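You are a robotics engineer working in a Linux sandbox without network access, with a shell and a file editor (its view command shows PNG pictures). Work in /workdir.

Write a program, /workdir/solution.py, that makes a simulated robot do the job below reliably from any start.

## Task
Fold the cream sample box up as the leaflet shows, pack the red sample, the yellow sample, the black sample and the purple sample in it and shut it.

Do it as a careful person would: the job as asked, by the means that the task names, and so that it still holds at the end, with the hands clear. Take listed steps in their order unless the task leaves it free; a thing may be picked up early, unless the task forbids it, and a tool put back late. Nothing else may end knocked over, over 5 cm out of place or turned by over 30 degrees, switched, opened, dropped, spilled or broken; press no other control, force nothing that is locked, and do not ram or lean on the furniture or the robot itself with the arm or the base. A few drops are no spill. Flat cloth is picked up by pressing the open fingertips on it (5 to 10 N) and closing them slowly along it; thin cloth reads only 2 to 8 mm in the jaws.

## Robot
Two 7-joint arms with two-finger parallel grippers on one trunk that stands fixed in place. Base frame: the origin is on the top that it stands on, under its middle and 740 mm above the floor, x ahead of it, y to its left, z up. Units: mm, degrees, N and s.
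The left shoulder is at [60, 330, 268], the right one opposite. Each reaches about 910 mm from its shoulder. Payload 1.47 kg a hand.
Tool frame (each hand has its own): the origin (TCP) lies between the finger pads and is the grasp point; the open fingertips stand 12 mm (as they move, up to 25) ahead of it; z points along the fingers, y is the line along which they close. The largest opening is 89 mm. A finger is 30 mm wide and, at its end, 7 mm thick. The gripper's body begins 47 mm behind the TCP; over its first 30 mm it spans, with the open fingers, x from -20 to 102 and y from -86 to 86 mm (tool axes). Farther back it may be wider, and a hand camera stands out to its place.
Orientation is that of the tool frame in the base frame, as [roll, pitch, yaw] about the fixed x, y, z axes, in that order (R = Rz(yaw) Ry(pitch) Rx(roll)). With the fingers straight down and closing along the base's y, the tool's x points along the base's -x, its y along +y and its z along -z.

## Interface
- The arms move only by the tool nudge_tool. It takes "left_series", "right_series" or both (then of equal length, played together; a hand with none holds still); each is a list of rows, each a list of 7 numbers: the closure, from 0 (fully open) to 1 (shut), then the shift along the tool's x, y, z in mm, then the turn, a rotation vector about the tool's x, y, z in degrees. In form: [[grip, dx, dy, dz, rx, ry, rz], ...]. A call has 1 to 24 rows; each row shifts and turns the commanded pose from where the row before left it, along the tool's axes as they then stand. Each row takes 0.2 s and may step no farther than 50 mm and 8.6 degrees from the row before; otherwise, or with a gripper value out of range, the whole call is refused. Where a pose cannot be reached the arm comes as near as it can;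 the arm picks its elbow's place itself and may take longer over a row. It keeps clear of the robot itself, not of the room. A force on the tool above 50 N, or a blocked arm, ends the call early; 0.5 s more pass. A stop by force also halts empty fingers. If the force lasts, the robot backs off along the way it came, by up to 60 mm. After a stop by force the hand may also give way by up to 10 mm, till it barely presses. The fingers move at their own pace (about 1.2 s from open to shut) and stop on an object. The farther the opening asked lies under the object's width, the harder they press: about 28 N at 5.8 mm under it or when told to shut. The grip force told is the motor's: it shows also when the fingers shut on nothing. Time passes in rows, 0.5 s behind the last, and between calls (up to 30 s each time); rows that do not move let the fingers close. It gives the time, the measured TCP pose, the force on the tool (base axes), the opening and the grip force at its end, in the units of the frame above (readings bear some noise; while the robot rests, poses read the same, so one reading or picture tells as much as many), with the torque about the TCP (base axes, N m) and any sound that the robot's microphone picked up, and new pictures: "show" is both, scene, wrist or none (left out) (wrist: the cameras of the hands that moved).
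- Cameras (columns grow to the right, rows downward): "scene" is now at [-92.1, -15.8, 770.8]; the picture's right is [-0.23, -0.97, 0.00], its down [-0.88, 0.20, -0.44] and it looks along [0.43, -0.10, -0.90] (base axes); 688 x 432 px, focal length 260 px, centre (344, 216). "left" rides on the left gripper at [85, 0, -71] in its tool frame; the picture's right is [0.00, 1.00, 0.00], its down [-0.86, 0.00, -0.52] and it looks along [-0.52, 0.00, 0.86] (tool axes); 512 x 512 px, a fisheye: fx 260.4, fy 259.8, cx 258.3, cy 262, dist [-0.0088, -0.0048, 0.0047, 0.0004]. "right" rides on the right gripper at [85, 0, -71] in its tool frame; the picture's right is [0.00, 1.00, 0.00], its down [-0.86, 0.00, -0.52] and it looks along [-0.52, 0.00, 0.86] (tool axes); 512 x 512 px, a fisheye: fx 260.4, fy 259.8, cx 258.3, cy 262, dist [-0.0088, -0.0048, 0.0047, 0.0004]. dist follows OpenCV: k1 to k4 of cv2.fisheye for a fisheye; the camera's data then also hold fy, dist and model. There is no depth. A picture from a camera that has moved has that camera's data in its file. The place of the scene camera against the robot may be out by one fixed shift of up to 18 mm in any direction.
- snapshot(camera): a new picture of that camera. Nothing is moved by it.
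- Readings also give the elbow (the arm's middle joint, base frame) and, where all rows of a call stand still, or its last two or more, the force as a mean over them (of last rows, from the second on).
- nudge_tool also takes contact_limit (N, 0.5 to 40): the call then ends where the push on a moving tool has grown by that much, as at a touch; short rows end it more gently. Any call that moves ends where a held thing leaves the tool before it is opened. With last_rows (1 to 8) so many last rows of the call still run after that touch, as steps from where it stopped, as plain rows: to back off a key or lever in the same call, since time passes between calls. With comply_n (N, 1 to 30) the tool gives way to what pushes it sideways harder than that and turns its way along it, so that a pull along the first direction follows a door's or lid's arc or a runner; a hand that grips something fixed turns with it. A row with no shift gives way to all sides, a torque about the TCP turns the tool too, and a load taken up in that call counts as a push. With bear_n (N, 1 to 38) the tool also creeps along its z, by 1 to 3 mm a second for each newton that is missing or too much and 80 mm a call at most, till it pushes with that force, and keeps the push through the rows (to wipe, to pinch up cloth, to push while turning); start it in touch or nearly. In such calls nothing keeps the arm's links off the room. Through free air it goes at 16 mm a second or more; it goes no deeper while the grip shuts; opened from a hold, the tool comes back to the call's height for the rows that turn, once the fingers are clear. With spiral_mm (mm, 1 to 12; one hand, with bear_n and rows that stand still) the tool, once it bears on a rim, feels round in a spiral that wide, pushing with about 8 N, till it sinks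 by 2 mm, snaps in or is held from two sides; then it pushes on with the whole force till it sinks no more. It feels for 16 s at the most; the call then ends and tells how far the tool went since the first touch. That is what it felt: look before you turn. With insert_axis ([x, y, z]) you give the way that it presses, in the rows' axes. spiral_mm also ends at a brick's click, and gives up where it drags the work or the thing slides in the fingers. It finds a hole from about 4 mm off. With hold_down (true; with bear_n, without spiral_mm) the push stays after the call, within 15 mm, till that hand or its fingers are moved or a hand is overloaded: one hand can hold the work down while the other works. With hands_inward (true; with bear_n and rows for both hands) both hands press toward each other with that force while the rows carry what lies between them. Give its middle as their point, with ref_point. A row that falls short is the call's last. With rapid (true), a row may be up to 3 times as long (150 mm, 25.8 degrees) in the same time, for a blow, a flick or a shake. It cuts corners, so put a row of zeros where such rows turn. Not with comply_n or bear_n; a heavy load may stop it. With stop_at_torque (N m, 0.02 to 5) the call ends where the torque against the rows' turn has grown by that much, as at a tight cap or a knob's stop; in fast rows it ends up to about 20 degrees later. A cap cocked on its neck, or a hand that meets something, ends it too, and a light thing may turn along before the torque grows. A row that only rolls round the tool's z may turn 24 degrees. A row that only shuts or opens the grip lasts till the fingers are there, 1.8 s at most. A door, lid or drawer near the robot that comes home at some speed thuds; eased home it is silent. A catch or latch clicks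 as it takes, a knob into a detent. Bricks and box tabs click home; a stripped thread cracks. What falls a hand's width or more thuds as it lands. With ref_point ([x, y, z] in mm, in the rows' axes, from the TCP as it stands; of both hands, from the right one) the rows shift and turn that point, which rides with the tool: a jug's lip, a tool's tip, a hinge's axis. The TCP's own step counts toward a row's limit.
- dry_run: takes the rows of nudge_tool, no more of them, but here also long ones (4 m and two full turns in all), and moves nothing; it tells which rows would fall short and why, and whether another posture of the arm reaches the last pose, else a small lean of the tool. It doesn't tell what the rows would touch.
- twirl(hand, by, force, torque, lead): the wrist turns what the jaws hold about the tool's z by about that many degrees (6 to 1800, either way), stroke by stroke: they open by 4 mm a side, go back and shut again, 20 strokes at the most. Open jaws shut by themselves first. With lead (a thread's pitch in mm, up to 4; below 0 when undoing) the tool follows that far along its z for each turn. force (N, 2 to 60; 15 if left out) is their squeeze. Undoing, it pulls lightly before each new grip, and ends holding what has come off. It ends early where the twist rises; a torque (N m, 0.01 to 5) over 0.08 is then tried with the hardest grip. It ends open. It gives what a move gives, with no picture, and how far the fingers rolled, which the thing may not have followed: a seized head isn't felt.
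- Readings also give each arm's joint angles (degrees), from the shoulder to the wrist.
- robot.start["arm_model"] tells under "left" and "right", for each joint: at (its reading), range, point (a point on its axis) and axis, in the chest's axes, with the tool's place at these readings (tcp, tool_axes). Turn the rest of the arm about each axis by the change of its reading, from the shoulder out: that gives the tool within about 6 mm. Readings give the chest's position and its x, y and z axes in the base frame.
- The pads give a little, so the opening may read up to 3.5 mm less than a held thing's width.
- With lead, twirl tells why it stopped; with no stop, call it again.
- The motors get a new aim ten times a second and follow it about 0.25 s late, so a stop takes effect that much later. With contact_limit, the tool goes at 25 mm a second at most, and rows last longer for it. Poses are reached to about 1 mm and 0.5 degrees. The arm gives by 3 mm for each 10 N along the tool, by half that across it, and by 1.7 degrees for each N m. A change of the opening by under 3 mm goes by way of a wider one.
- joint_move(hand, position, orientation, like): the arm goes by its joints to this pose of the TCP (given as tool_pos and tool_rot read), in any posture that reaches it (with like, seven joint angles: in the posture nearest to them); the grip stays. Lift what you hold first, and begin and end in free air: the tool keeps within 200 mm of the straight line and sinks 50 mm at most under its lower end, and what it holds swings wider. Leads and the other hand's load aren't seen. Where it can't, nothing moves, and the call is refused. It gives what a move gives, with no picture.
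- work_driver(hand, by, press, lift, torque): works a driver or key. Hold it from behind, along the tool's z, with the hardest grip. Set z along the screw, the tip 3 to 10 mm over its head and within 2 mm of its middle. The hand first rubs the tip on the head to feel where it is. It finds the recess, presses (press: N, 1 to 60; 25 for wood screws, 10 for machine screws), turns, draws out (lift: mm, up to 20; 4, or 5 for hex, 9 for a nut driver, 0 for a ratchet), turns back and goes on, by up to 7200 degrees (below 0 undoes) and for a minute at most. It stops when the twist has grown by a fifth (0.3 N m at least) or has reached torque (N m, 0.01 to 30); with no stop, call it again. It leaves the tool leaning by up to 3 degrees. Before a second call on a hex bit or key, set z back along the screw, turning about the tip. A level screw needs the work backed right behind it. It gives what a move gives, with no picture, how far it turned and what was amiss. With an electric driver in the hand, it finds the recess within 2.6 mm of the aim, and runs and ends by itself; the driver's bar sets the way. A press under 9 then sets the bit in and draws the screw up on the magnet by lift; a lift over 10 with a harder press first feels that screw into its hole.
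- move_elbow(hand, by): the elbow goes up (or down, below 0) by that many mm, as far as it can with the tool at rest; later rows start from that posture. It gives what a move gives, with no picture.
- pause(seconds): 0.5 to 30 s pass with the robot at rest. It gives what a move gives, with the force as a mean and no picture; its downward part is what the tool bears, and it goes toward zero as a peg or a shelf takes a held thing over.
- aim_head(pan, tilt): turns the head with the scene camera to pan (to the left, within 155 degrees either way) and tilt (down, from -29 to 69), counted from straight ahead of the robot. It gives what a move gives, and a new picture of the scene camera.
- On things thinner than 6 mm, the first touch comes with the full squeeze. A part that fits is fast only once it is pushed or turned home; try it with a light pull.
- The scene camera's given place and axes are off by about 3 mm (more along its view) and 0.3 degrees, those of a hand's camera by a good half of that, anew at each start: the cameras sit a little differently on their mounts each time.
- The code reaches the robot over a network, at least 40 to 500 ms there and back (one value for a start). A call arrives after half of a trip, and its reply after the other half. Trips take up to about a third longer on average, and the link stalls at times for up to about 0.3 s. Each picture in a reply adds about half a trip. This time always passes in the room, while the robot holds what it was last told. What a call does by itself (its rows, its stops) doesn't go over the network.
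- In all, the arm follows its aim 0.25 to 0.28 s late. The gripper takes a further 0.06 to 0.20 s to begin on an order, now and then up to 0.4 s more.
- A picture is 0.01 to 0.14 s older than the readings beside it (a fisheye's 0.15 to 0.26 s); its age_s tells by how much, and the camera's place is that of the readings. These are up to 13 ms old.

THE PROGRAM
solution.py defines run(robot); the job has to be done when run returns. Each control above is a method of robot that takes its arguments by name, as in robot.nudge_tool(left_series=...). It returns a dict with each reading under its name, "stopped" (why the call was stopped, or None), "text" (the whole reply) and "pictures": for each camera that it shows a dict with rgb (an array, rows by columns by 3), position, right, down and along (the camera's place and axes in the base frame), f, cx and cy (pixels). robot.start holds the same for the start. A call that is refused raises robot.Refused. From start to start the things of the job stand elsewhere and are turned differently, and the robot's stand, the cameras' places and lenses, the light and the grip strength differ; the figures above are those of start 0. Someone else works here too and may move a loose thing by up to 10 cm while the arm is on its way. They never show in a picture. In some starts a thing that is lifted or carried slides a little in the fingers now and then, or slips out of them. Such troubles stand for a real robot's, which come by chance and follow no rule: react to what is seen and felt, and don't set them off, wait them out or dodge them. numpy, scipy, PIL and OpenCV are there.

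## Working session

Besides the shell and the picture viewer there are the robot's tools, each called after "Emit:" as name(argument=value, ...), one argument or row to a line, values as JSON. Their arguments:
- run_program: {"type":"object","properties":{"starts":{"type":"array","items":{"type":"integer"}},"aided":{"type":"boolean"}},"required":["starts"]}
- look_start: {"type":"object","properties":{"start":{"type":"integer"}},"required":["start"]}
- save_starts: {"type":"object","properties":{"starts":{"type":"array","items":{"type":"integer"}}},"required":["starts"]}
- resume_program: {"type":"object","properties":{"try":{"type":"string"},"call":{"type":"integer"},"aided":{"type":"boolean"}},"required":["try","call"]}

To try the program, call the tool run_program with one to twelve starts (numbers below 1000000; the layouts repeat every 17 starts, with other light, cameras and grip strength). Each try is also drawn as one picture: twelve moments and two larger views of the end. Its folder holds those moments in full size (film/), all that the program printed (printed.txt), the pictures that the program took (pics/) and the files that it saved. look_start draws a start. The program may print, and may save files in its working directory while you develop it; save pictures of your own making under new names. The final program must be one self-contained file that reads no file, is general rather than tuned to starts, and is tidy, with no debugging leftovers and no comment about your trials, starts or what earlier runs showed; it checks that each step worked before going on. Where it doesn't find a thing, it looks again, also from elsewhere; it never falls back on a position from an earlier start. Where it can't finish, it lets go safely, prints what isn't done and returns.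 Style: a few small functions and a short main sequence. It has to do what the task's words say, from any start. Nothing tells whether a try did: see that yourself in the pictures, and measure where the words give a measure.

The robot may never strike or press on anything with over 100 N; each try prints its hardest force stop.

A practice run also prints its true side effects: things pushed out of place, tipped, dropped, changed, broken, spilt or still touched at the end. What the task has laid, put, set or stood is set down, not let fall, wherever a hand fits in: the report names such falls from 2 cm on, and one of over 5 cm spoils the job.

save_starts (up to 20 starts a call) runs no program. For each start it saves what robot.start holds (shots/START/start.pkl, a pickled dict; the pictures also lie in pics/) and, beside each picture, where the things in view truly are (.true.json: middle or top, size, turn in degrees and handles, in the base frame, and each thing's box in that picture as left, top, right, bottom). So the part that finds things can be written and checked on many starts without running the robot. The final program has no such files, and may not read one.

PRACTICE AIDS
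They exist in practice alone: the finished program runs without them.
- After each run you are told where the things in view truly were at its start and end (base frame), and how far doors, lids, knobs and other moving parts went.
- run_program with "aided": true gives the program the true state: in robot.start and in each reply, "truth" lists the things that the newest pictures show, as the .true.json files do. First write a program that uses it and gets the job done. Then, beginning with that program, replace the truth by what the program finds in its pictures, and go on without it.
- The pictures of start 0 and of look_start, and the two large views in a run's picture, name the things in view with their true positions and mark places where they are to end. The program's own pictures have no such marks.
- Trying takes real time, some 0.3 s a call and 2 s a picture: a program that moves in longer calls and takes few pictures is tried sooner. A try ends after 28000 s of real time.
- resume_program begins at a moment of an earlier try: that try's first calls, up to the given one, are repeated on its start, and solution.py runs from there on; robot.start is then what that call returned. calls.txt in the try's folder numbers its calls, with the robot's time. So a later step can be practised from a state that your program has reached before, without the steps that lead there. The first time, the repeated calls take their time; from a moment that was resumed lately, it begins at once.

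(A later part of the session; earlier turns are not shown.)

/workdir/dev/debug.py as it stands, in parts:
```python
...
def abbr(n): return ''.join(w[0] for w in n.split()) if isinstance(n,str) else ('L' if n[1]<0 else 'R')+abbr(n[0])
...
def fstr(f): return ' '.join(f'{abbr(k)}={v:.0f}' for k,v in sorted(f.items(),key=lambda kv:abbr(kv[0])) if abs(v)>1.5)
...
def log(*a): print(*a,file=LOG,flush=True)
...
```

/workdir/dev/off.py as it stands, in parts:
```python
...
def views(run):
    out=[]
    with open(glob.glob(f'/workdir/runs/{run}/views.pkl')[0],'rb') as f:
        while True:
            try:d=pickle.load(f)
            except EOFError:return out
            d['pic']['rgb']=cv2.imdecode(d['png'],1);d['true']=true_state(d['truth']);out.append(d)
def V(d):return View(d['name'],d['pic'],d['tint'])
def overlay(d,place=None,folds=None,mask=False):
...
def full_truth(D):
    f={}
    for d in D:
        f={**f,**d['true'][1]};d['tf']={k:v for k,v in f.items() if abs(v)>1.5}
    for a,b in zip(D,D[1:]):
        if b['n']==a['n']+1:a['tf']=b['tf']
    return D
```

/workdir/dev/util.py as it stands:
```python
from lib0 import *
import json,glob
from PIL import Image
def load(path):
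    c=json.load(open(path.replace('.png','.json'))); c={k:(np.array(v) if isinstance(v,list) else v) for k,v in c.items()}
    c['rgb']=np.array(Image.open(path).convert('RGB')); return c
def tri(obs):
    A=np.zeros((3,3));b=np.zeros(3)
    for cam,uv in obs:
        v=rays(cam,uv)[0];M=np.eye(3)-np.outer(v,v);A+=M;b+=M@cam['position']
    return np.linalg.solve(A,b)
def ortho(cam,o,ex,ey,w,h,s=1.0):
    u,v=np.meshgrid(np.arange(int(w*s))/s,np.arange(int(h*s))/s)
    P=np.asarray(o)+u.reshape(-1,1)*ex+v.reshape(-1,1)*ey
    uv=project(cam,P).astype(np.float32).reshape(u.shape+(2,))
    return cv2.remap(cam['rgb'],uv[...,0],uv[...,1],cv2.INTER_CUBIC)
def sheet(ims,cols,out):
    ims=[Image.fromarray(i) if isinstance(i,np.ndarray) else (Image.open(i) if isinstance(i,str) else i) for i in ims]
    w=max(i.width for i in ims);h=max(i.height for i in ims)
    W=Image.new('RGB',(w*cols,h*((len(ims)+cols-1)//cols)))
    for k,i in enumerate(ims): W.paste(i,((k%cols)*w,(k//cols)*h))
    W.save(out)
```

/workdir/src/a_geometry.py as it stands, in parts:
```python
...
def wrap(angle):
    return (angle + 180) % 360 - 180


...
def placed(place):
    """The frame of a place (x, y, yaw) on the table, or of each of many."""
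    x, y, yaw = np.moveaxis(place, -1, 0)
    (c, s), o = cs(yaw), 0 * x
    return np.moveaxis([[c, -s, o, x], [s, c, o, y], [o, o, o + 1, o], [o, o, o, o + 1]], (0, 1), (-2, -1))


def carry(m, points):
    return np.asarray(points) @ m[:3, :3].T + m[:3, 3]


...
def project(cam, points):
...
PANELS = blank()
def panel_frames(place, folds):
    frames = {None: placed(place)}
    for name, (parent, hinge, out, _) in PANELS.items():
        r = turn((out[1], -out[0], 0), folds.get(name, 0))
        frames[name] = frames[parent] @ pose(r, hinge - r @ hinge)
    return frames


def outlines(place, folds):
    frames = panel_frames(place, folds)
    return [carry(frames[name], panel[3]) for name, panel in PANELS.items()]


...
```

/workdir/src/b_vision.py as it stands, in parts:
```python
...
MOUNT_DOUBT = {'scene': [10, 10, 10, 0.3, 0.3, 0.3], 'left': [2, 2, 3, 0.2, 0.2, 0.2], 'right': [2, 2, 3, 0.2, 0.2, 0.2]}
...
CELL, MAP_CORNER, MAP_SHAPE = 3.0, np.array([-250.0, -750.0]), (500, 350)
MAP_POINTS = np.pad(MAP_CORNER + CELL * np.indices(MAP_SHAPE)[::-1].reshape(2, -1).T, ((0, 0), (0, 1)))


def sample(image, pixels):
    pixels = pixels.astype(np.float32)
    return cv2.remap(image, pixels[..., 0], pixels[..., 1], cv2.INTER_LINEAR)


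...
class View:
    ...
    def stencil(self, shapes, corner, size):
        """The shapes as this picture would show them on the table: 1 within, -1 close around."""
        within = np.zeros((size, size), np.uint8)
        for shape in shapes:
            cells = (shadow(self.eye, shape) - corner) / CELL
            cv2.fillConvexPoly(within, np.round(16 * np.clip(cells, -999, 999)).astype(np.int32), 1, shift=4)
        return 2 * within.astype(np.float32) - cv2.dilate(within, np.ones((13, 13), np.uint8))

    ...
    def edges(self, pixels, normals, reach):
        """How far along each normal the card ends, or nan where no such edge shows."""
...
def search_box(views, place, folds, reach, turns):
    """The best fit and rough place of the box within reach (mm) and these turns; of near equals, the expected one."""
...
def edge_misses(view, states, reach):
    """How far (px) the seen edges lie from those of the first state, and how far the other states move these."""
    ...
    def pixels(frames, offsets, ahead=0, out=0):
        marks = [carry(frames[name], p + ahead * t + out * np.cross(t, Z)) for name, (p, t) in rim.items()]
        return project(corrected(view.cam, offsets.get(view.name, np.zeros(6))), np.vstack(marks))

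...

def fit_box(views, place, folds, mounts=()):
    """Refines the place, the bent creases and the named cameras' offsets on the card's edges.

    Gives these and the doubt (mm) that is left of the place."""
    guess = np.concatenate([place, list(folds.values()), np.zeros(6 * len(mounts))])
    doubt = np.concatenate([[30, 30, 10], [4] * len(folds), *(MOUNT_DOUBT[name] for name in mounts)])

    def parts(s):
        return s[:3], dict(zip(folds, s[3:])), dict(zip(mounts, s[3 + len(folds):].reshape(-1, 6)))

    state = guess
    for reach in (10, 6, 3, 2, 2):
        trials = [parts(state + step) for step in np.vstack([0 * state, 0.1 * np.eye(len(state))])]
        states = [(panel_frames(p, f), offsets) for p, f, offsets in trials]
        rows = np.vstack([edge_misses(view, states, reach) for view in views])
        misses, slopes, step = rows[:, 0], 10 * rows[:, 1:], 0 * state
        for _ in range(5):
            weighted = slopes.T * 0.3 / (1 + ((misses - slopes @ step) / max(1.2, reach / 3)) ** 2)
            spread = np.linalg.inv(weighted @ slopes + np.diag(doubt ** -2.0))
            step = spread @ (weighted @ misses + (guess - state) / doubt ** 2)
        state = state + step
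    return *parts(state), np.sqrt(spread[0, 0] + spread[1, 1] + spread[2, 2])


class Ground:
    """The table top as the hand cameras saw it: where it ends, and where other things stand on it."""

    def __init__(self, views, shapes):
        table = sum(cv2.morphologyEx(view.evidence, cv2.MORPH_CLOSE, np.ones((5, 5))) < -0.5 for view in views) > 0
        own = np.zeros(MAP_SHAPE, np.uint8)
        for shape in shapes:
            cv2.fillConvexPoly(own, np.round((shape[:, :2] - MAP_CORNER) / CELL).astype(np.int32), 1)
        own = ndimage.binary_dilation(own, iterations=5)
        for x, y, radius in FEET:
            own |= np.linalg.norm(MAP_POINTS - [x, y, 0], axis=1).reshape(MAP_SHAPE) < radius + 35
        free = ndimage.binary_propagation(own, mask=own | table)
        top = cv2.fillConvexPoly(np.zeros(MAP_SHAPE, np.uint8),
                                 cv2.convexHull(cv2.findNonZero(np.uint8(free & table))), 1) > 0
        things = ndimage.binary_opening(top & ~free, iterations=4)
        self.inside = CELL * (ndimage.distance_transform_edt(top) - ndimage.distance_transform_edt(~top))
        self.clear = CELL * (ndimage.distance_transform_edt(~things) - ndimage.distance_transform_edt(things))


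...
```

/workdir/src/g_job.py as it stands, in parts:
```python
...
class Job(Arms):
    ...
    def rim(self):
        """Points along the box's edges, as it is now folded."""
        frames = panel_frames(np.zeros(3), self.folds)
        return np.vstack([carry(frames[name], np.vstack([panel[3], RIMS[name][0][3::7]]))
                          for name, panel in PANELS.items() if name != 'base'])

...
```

```bash
cd /workdir; cat > /tmp/o2.py <<'E'
exec(open('/workdir/dev/off.py').read())
D=full_truth(views(sys.argv[1]))
sel=[d for d in D if d['n'] in map(int,sys.argv[2:])]
for d in sel:print(d['n'],fstr(d['folds']),'|',fstr(d['tf']))
sheet([overlay(d,d['true'][0],d['folds']) for d in sel]+[overlay(d,None,None,True) for d in sel],len(sel),'/tmp/s.png')
E
python3 /tmp/o2.py 081_start13 429 443 452
```

```text
429 Lbe=90 Lfe=90 Ls=88 Lw=90 Rbe=90 Rfe=90 Rs=88 Rw=90 f=58 fw=89 iw=93 wt=87 | Lbe=94 Lfe=90 Ls=92 Lw=90 Rbe=94 Rfe=90 Rs=91 Rw=89 f=57 fw=89 iw=93 wt=86
443 Lbe=90 Lfe=90 Ls=88 Lw=90 Rbe=90 Rfe=90 Rs=88 Rw=90 bw=42 f=58 fw=89 iw=93 wt=87 | Lbe=94 Lfe=90 Ls=92 Lw=89 Rbe=94 Rfe=90 Rs=91 Rw=89 bw=43 f=57 fw=89 iw=93 l=-4 wt=86
452 Lbe=90 Lfe=90 Ls=88 Lw=90 Rbe=90 Rfe=90 Rs=88 Rw=90 bw=42 f=58 fw=89 iw=93 wt=87 | Lbe=94 Lfe=90 Ls=92 Lw=89 Rbe=94 Rfe=90 Rs=91 Rw=89 bw=43 f=57 fw=89 iw=93 l=-4 wt=86
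```

View /tmp/s.png

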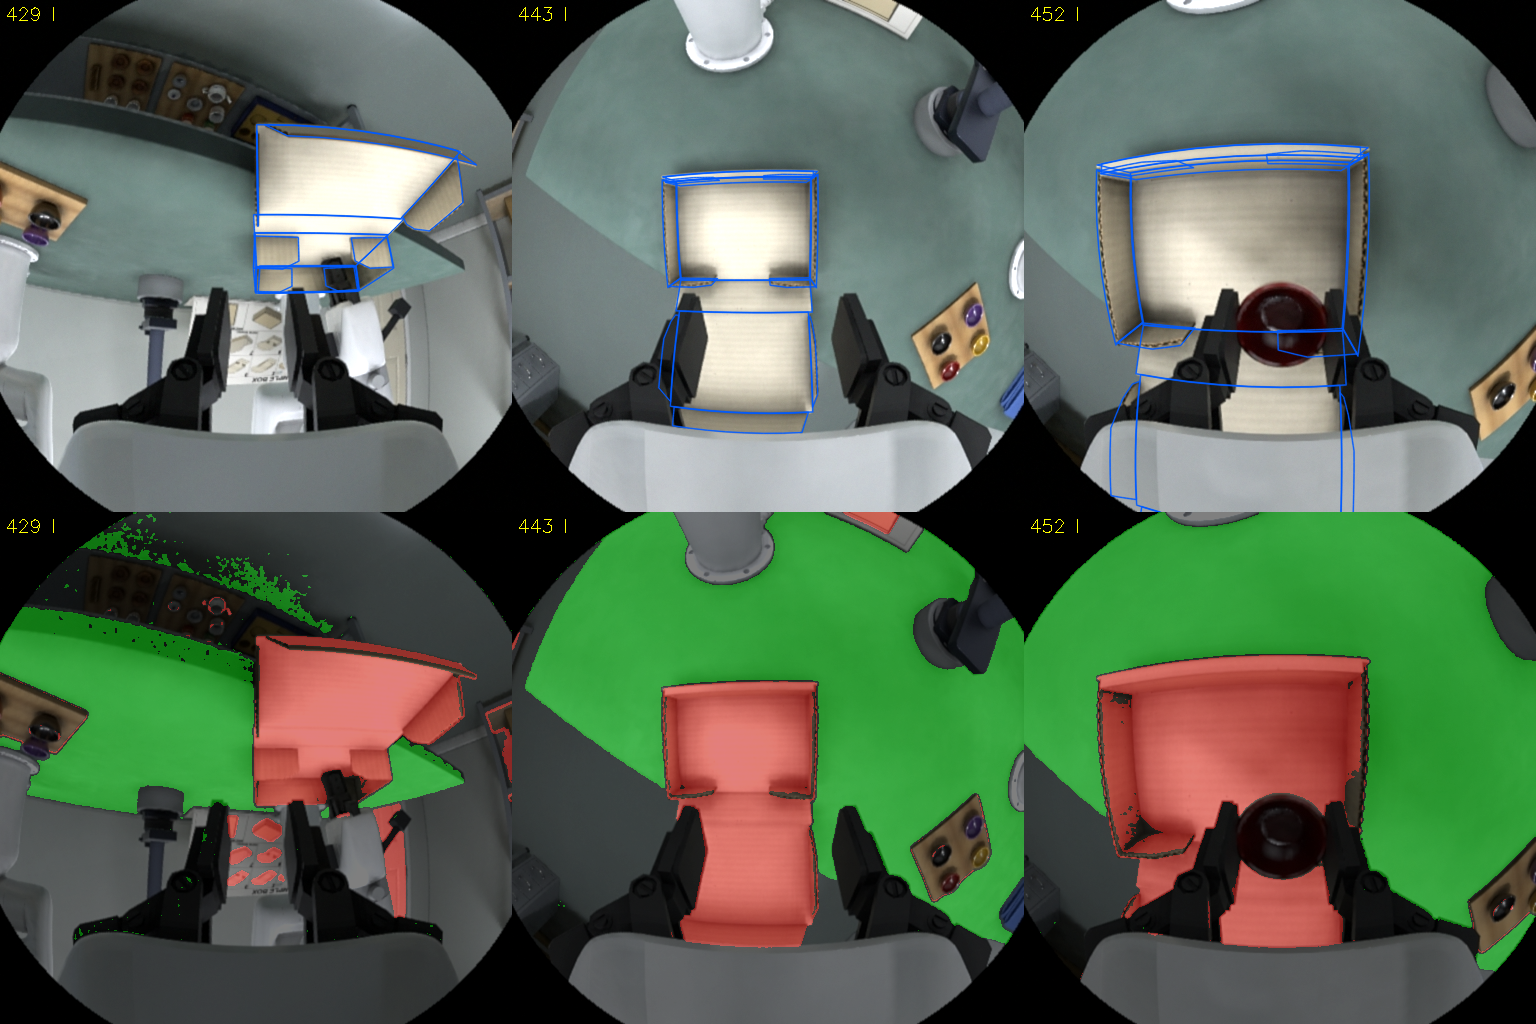

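```bash
cd /workdir; cat > /tmp/o3.py <<'E'
exec(open('/workdir/dev/off.py').read())
D=full_truth(views(sys.argv[1]));ims=[]
def er(p,t):
    e=carry(np.linalg.inv(placed(t)),[*p[:2],0]);e[2]=wrap(p[2]-t[2]);return e
for d in D:
    if d['n'] in map(int,sys.argv[2:]):
        v=V(d);t=d['true'][0]
        rough=search_box([v],d['place'],d['folds'],120,range(-32,33,4))
        p,f,_,doubt=fit_box([v],rough,d['folds'])
        p2,f2,_,doubt2=fit_box([v],t,d['folds'])
        print(d['n'],'prior',er(d['place'],t),'rough',er(rough,t),'fit',er(p,t),doubt.round(2),fstr(f),'from truth',er(p2,t))
        ims.append(overlay(d,p,f))
sheet(ims,len(ims),'/tmp/s.png')
E
python3 /tmp/o3.py 081_start13 429 443 452
```

```text
429 prior [-1.4 -1.4 -0.6] rough [-1.4 -1.4 -0.6] fit [ -1.1 -10.5  -0.6] 0.66 Lbe=90 Lfe=90 Ls=87 Lw=90 Rbe=90 Rfe=90 Rs=82 Rw=88 f=58 fw=88 iw=93 wt=86 from truth [-1.  -0.6 -0.7]
443 prior [-1.1 -1.6 -0.2] rough [-1.1 -1.6 -0.2] fit [-1.3 -8.4  0.1] 1.09 Lbe=90 Lfe=90 Ls=89 Lw=90 Rbe=90 Rfe=90 Rs=87 Rw=90 bw=42 f=58 fw=98 iw=93 wt=87 from truth [-1.3 -8.5  0.1]
452 prior [-1.4 -8.3  0.1] rough [-1.4 -8.3  0.1] fit [-1.7 -5.6  0.1] 1.52 Lbe=90 Lfe=88 Ls=92 Lw=90 Rbe=90 Rfe=88 Rs=89 Rw=91 bw=39 f=58 fw=96 iw=93 wt=87 from truth [-1.7 -5.6  0. ]
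```

View /tmp/s.png

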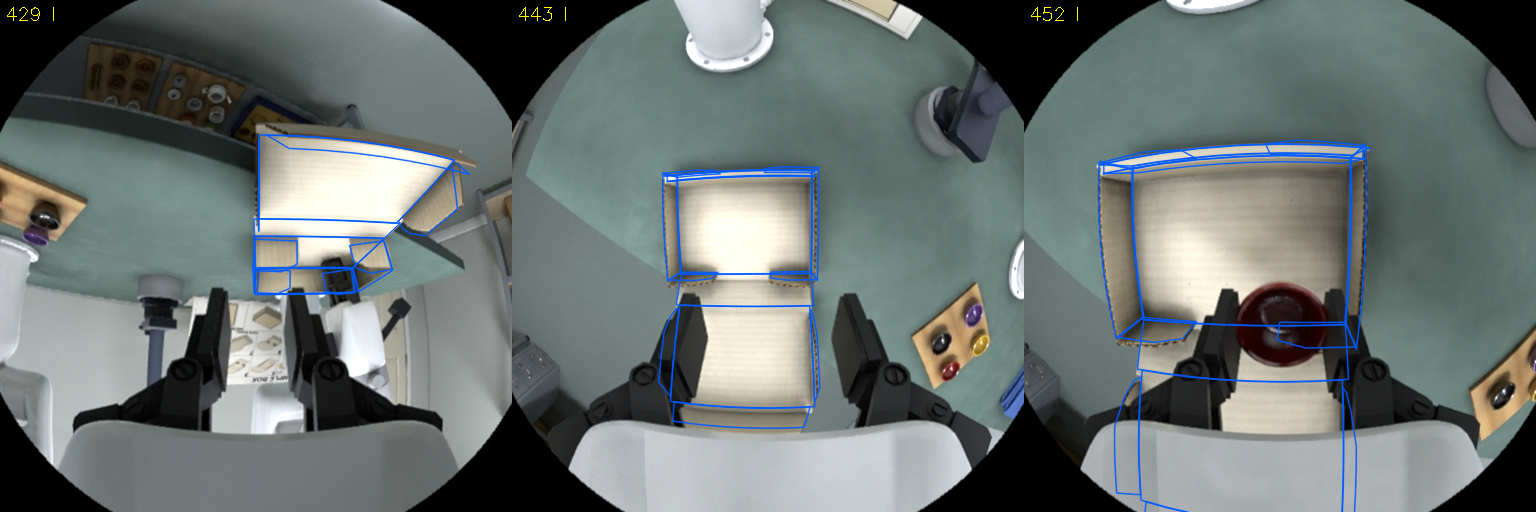

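```bash
cd /workdir; ls -d runs/08*/ runs/079*/ | tr '\n' ' '; cat > /tmp/v4.py <<'E'
exec(open('/workdir/dev/off.py').read())
import re
def er(p,t):
    e=carry(np.linalg.inv(placed(t)),[*p[:2],0]);e[2]=wrap(p[2]-t[2]);return e
def groups(run):
    D=full_truth(views(run));byn={d['n']:d for d in D};last=[]
    for l in open(f'/workdir/runs/{run}/log.txt'):
        m=re.match(r'#(\d+) snapshot',l)
        if m:last.append(int(m[1]))
        m=re.match(r'   LOOK (\[.*?\])',l)
        if m:
            k=len(eval(m[1]));g=[byn[n] for n in last[-k:] if n in byn]
            fo={}
            for a,b in re.findall(r'(\w+)=(-?\d+)',l.split('|')[1]):
                fo[next(n for n in PANELS if abbr(n)==a)]=float(b)
            t=[d['true'][0] for d in g if d['true'][0] is not None]
            if len(g)==k and t:yield g,fo,t[-1]
G=[]
for run in sys.argv[1:]:
    for g,fo,t in groups(run):G.append((run,g,fo,t))
pickle.dump(G,open('/tmp/G.pkl','wb'));print(len(G))
E
python3 /tmp/v4.py 081_start13 082_start0 082_start7 082_start14
```

```text
runs/079_start0/ runs/079_start13/ runs/080_start0/ runs/080_start13/ runs/080_start14/ runs/080_start5/ runs/081_start13/ runs/082_start0/ runs/082_start14/ runs/082_start7/ 115
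```

```bash
cd /workdir; cat > /tmp/v5.py <<'E'
exec(open('/workdir/dev/off.py').read())
def er(p,t):
    e=carry(np.linalg.inv(placed(t)),[*p[:2],0]);e[2]=wrap(p[2]-t[2]);return e
G=pickle.load(open('/tmp/G.pkl','rb'))
def misfit(vs,place,folds):
    out=[]
    for v in vs:
        st=v.stencil(outlines(place,folds),MAP_CORNER,500)[:,:350];e=v.evidence
        out.append([(e[st>0]>0.5).sum(),(e[st>0]<-0.5).sum(),(e[st<0]>0.5).sum(),(e[st<0]<-0.5).sum()])
    return np.sum(out,0)
E_=[]
for run,g,fo,t in G:
    vs=[V(d) for d in g]
    for v in vs:
        if v.name!='scene':v.card[412:]=0;v.light[412:]=-2
    rough=search_box(vs,g[-1]['place'],fo,120,range(-32,33,4))
    p,f,_,doubt=fit_box(vs,rough,fo)
    m=misfit(vs,p,fo);e=er(p,t);E_.append(e)
    bad=(m[1]+m[2])/m[0]
    if np.linalg.norm(e)>2.7 or bad>0.05 or doubt>1.5:print(run,g[-1]['n'],[v.name[0] for v in vs],e,round(doubt,2),m,round(bad,3))
E_=np.array(E_);ok=np.linalg.norm(E_,axis=1)<12;print(E_[ok].std(0),np.percentile(abs(E_[ok]),[50,90,99],axis=0))
E
time python3 /tmp/v5.py
```

```text
081_start13 293 ['r', 'l'] [-0.6 -2.9 -0.3] 0.49 [16266   152    26  2643] 0.011
081_start13 429 ['l'] [ -1.1 -10.5  -0.6] 0.66 [10751    46   328  2421] 0.035
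081_start13 443 ['l'] [-1.4 -8.5  0.2] 1.11 [8749  255  511 1788] 0.088
081_start13 452 ['l'] [-1.7 -5.6  0.1] 1.52 [4699  259    9 1566] 0.057
081_start13 488 ['l'] [-0.3 -1.5 -0.3] 2.24 [2715   35    6 1366] 0.015
081_start13 517 ['r'] [-1.1 -1.5 -0.3] 2.19 [2469   53    5 1266] 0.023
082_start0 206 ['r'] [-0.3 -3.6 -0. ] 1.46 [5866   27  166 1100] 0.033
082_start0 229 ['r'] [-0.2 -6.5  0.1] 1.66 [5850   31  152 1140] 0.031
082_start0 281 ['l', 'r'] [ 0.8 -0.9 -0.3] 0.46 [11803   204   498  2789] 0.059
082_start7 182 ['r', 'l'] [-2.3 -2.9 -0.3] 0.41 [13511   261    94  3577] 0.026
082_start14 164 ['r', 'l'] [-39.    0.5  -0.9] 1.5 [17296    92  4184   948] 0.247
082_start14 170 ['r', 'l'] [-74.9  21.1 -28.8] 1.82 [19817   235  3566  1039] 0.192
082_start14 174 ['l'] [-138.5  -33.9  -78. ] 2.03 [8117  233  628  735] 0.106
082_start14 176 ['l'] [-148.1   -2.9  -86.6] 1.43 [7903    5  575  482] 0.073
082_start14 178 ['l'] [-126.2   21.8 -101.6] 2.58 [7342   15  837  243] 0.116
082_start14 180 ['l'] [-148.1  -12.9  -83.2] 2.02 [8031    0  331    0] 0.041
[0.7 1.7 0.2] [[0.5 0.5 0.2]
 [1.1 1.7 0.4]
 [2.2 8.3 0.7]]
real	0m24.648s
user	0m36.794s
sys	0m0.232s
```

```bash
cd /workdir; cat > /tmp/v6.py <<'E'
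exec(open('/workdir/dev/off.py').read())
G=pickle.load(open('/tmp/G.pkl','rb'));ims=[]
for run,g,fo,t in G:
    if f"{run[-2:]}:{g[-1]['n']}" in sys.argv[1:]:
        d=g[-1];v=V(d);frames=panel_frames(t,fo);rim=v.rim(frames)
        im=cv2.resize(np.clip(d['pic']['rgb']*1.3,0,255).astype(np.uint8),None,fx=2,fy=2)
        px=lambda a=0,o=0:project(v.cam,np.vstack([carry(frames[n],p+a*tt+o*np.cross(tt,Z)) for n,(p,tt) in rim.items()]))
        here=px();nm=(px(1)-here)[:,::-1]*[1,-1];nm*=np.sign(((px(0,1)-here)*nm).sum(1))[:,None];nm/=np.linalg.norm(nm,axis=1)[:,None]
        m=v.edges(here,nm,10)
        for h,n,k in zip(here,nm,m):
            cv2.circle(im,tuple(np.round(2*h+.5).astype(int)),1,(0,0,255),-1)
            if np.isfinite(k):cv2.circle(im,tuple(np.round(2*(h+k*n)+.5).astype(int)),2,(255,0,0),-1)
        c=np.round(2*np.median(here,0)).astype(int);c=np.clip(c,330,1024-330);ims.append(im[c[1]-330:c[1]+330,c[0]-330:c[0]+330])
sheet(ims,len(ims),'/tmp/s.png')
E
python3 /tmp/v6.py 13:443 t0:229
```

```text
(no output)
```

View /tmp/s.png

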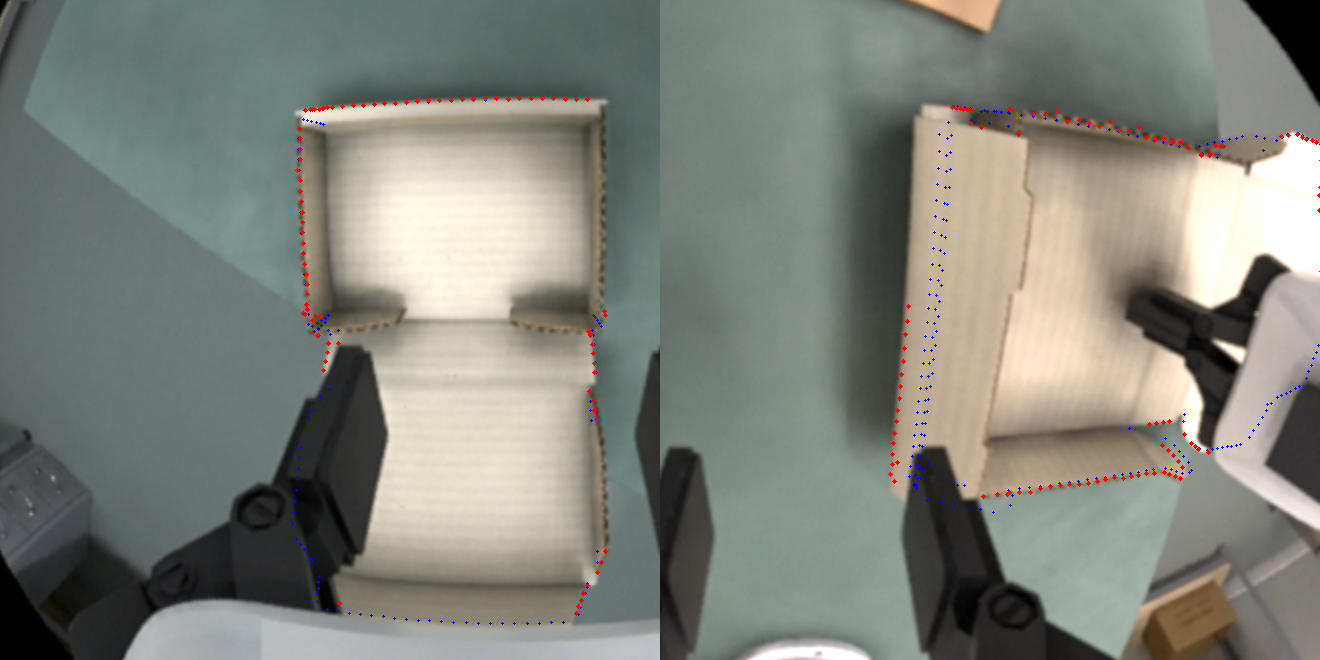

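```bash
cd /workdir; python3 - <<'E'
import sys;sys.path.insert(0,'dev');from ed import *
cut(B,'def fit_box(','class Ground','''def fit_box(views, place, folds, reaches=(10, 6, 3, 2, 2), mounts=()):
    """Refines the place, the bent creases and the named cameras' offsets on the card's edges.

    The edges are sought within fewer and fewer pixels. Support counts the marks that end on an edge."""
    guess = np.concatenate([place, list(folds.values()), np.zeros(6 * len(mounts))])
    creases = [1 if name == 'front wall' and angle > 80 else 4 for name, angle in folds.items()]
    doubt = np.concatenate([reaches[0] * np.array([1, 1, 0.5]), creases, *(MOUNT_DOUBT[name] for name in mounts)])

    def parts(s):
        return s[:3], dict(zip(folds, s[3:])), dict(zip(mounts, s[3 + len(folds):].reshape(-1, 6)))

    state = guess
    for reach in reaches:
        trials = [parts(state + step) for step in np.vstack([0 * state, 0.1 * np.eye(len(state))])]
        states = [(panel_frames(p, f), offsets) for p, f, offsets in trials]
        rows = np.vstack([edge_misses(view, states, reach) for view in views])
        misses, slopes, step = rows[:, 0], 10 * rows[:, 1:], 0 * state
        for _ in range(5):
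            trust = 1 / (1 + ((misses - slopes @ step) / max(1.2, reach / 3)) ** 2)
            weighted = 0.3 * trust * slopes.T
            step = np.linalg.solve(weighted @ slopes + np.diag(doubt ** -2.0), weighted @ misses + (guess - state) / doubt ** 2)
        state = state + step
    return Fit(*parts(state), trust.sum())


''')
sub(B,"def sample(image, pixels):","Fit = namedtuple('Fit', 'place folds offsets support')\n\n\ndef sample(image, pixels):",
"(0, 1)))\n\n\nFit","(0, 1)))\nFit")
E
cat > /tmp/v5.py <<'E'
exec(open('/workdir/dev/off.py').read())
def er(p,t):
    e=carry(np.linalg.inv(placed(t)),[*p[:2],0]);e[2]=wrap(p[2]-t[2]);return e
G=pickle.load(open('/tmp/G.pkl','rb'))
def misfit(vs,place,folds):
    out=[]
    for v in vs:
        st=v.stencil(outlines(place,folds),MAP_CORNER,500)[:,:350];e=v.evidence
        out.append([(e[st>0]>0.5).sum(),(e[st>0]<-0.5).sum(),(e[st<0]>0.5).sum(),(e[st<0]<-0.5).sum()])
    return np.sum(out,0)
E_=[];S=[]
for run,g,fo,t in G:
    vs=[V(d) for d in g]
    rough=search_box(vs,g[-1]['place'],fo,120,range(-32,33,4))
    a=fit_box(vs,g[-1]['place'],fo,(3,3,2,2));b=fit_box(vs,rough,fo)
    c=b if b.support>1.2*a.support else a
    m=misfit(vs,c.place,fo);e=er(c.place,t);E_.append(e);S.append(c.support/len(vs))
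    bad=m[2]/(m[2]+m[3])
    if np.linalg.norm(e)>2.7 or bad>0.2 or S[-1]<40 or np.linalg.norm(a.place-b.place)>1.5:print(run[2:],g[-1]['n'],''.join(v.name[0] for v in vs),'prior',er(g[-1]['place'],t),'a',er(a.place,t),round(a.support),'b',er(b.place,t),round(b.support),'ab'[c is b],round(bad,2))
E_=np.array(E_);ok=np.linalg.norm(E_,axis=1)<12;print(E_[ok].std(0),np.percentile(abs(E_[ok]),[50,90,99],axis=0),np.percentile(S,[5,10,50,90]))
E
time python3 /tmp/v5.py
```

```text
1_start13 388 rl prior [-1.  -0.2 -0. ] a [-0.9  0.5 -0.2] 171 b [1.4 0.1 0.4] 169 a 0.01
1_start13 418 l prior [0.4 3.5 0.1] a [-1.4 -0.5 -0.6] 81 b [-1.2 -2.5 -0.5] 74 a 0.01
1_start13 429 l prior [-1.4 -1.4 -0.6] a [-1.1 -0.7 -0.7] 95 b [ -1.  -10.5  -0.6] 115 b 0.12
1_start13 439 rl prior [ 0.  -9.3 -0.9] a [-1.  -7.1 -0.2] 189 b [-1.1 -1.6 -0.2] 249 b 0.12
1_start13 452 l prior [-1.4 -8.3  0.1] a [-3.1 -6.1 -0.1] 38 b [-1.8 -2.3 -0. ] 68 b 0.0
1_start13 470 l prior [-0.9 -0.1  0.2] a [-0.7 -0.7 -0.4] 56 b [-1.  -1.3 -0.5] 57 a 0.22
1_start13 508 r prior [-0.7  1.1 -0.2] a [ 0.3 -1.2 -0.3] 77 b [ 2.1 -1.3 -0.4] 80 a 0.01
1_start13 517 r prior [ 1.9 -1.6 -0.1] a [ 1.4 -1.5 -0.2] 63 b [-1.  -1.5 -0.3] 71 a 0.03
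2_start0 181 lr prior [-33.4 -12.6  -1.5] a [-34.6 -12.4  -0.3] 43 b [ 0.2 -0.9 -0.3] 172 b 0.18
2_start0 229 r prior [ 0.1 -0.4 -0.2] a [-0.1 -1.  -0.1] 61 b [-0.1 -6.8  0. ] 94 b 0.11
2_start0 281 lr prior [-14.9   9.4  -5.6] a [-10.9   7.5  -4.8] 49 b [ 0.9 -2.2 -0.2] 191 b 0.13
2_start7 182 rl prior [ 8.8 -0.3 -0. ] a [-0.3 -2.5  0.1] 169 b [-2.3 -2.6 -0.3] 193 a 0.04
2_start14 30 l prior [ 15.8 -26.5  -1.6] a [ 15.2 -26.5  -2.2] 1 b [ 0.7 -0.2 -0.2] 93 b 0.01
2_start14 164 rl prior [38.3 11.2 -0.8] a [38.2  6.2  1.5] 62 b [-39.    0.4  -0.8] 52 a 0.6
2_start14 170 rl prior [-9.6 93.6 -4.3] a [-9.5 94.5 -3.8] 17 b [-75.5  20.9 -28.9] 27 b 0.78
2_start14 174 l prior [-33.2  43.  -89.8] a [-32.5  43.  -89.8] 2 b [-138.5  -34.1  -77.9] 20 b 0.46
2_start14 176 l prior [ -32.6 -128.6  -90. ] a [ -32.4 -128.2  -89.8] 2 b [-147.7   -1.2  -87.2] 21 b 0.55
2_start14 178 l prior [ -34.6 -126.8  -89.6] a [ -34.6 -126.8  -89.6] 0 b [-131.1   14.8  -99.3] 14 b 0.79
2_start14 180 l prior [ -32.4 -126.9  -89.6] a [ -33.5 -126.9  -89.4] 1 b [-148.1  -12.4  -83.3] 20 b 1.0
[0.7 1.4 0.2] [[0.4 0.5 0.2]
 [1.1 1.6 0.4]
 [1.7 6.4 0.8]] [ 48.8  67.9 109.  142.6]
real	0m32.897s
user	0m45.501s
sys	0m0.278s
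```

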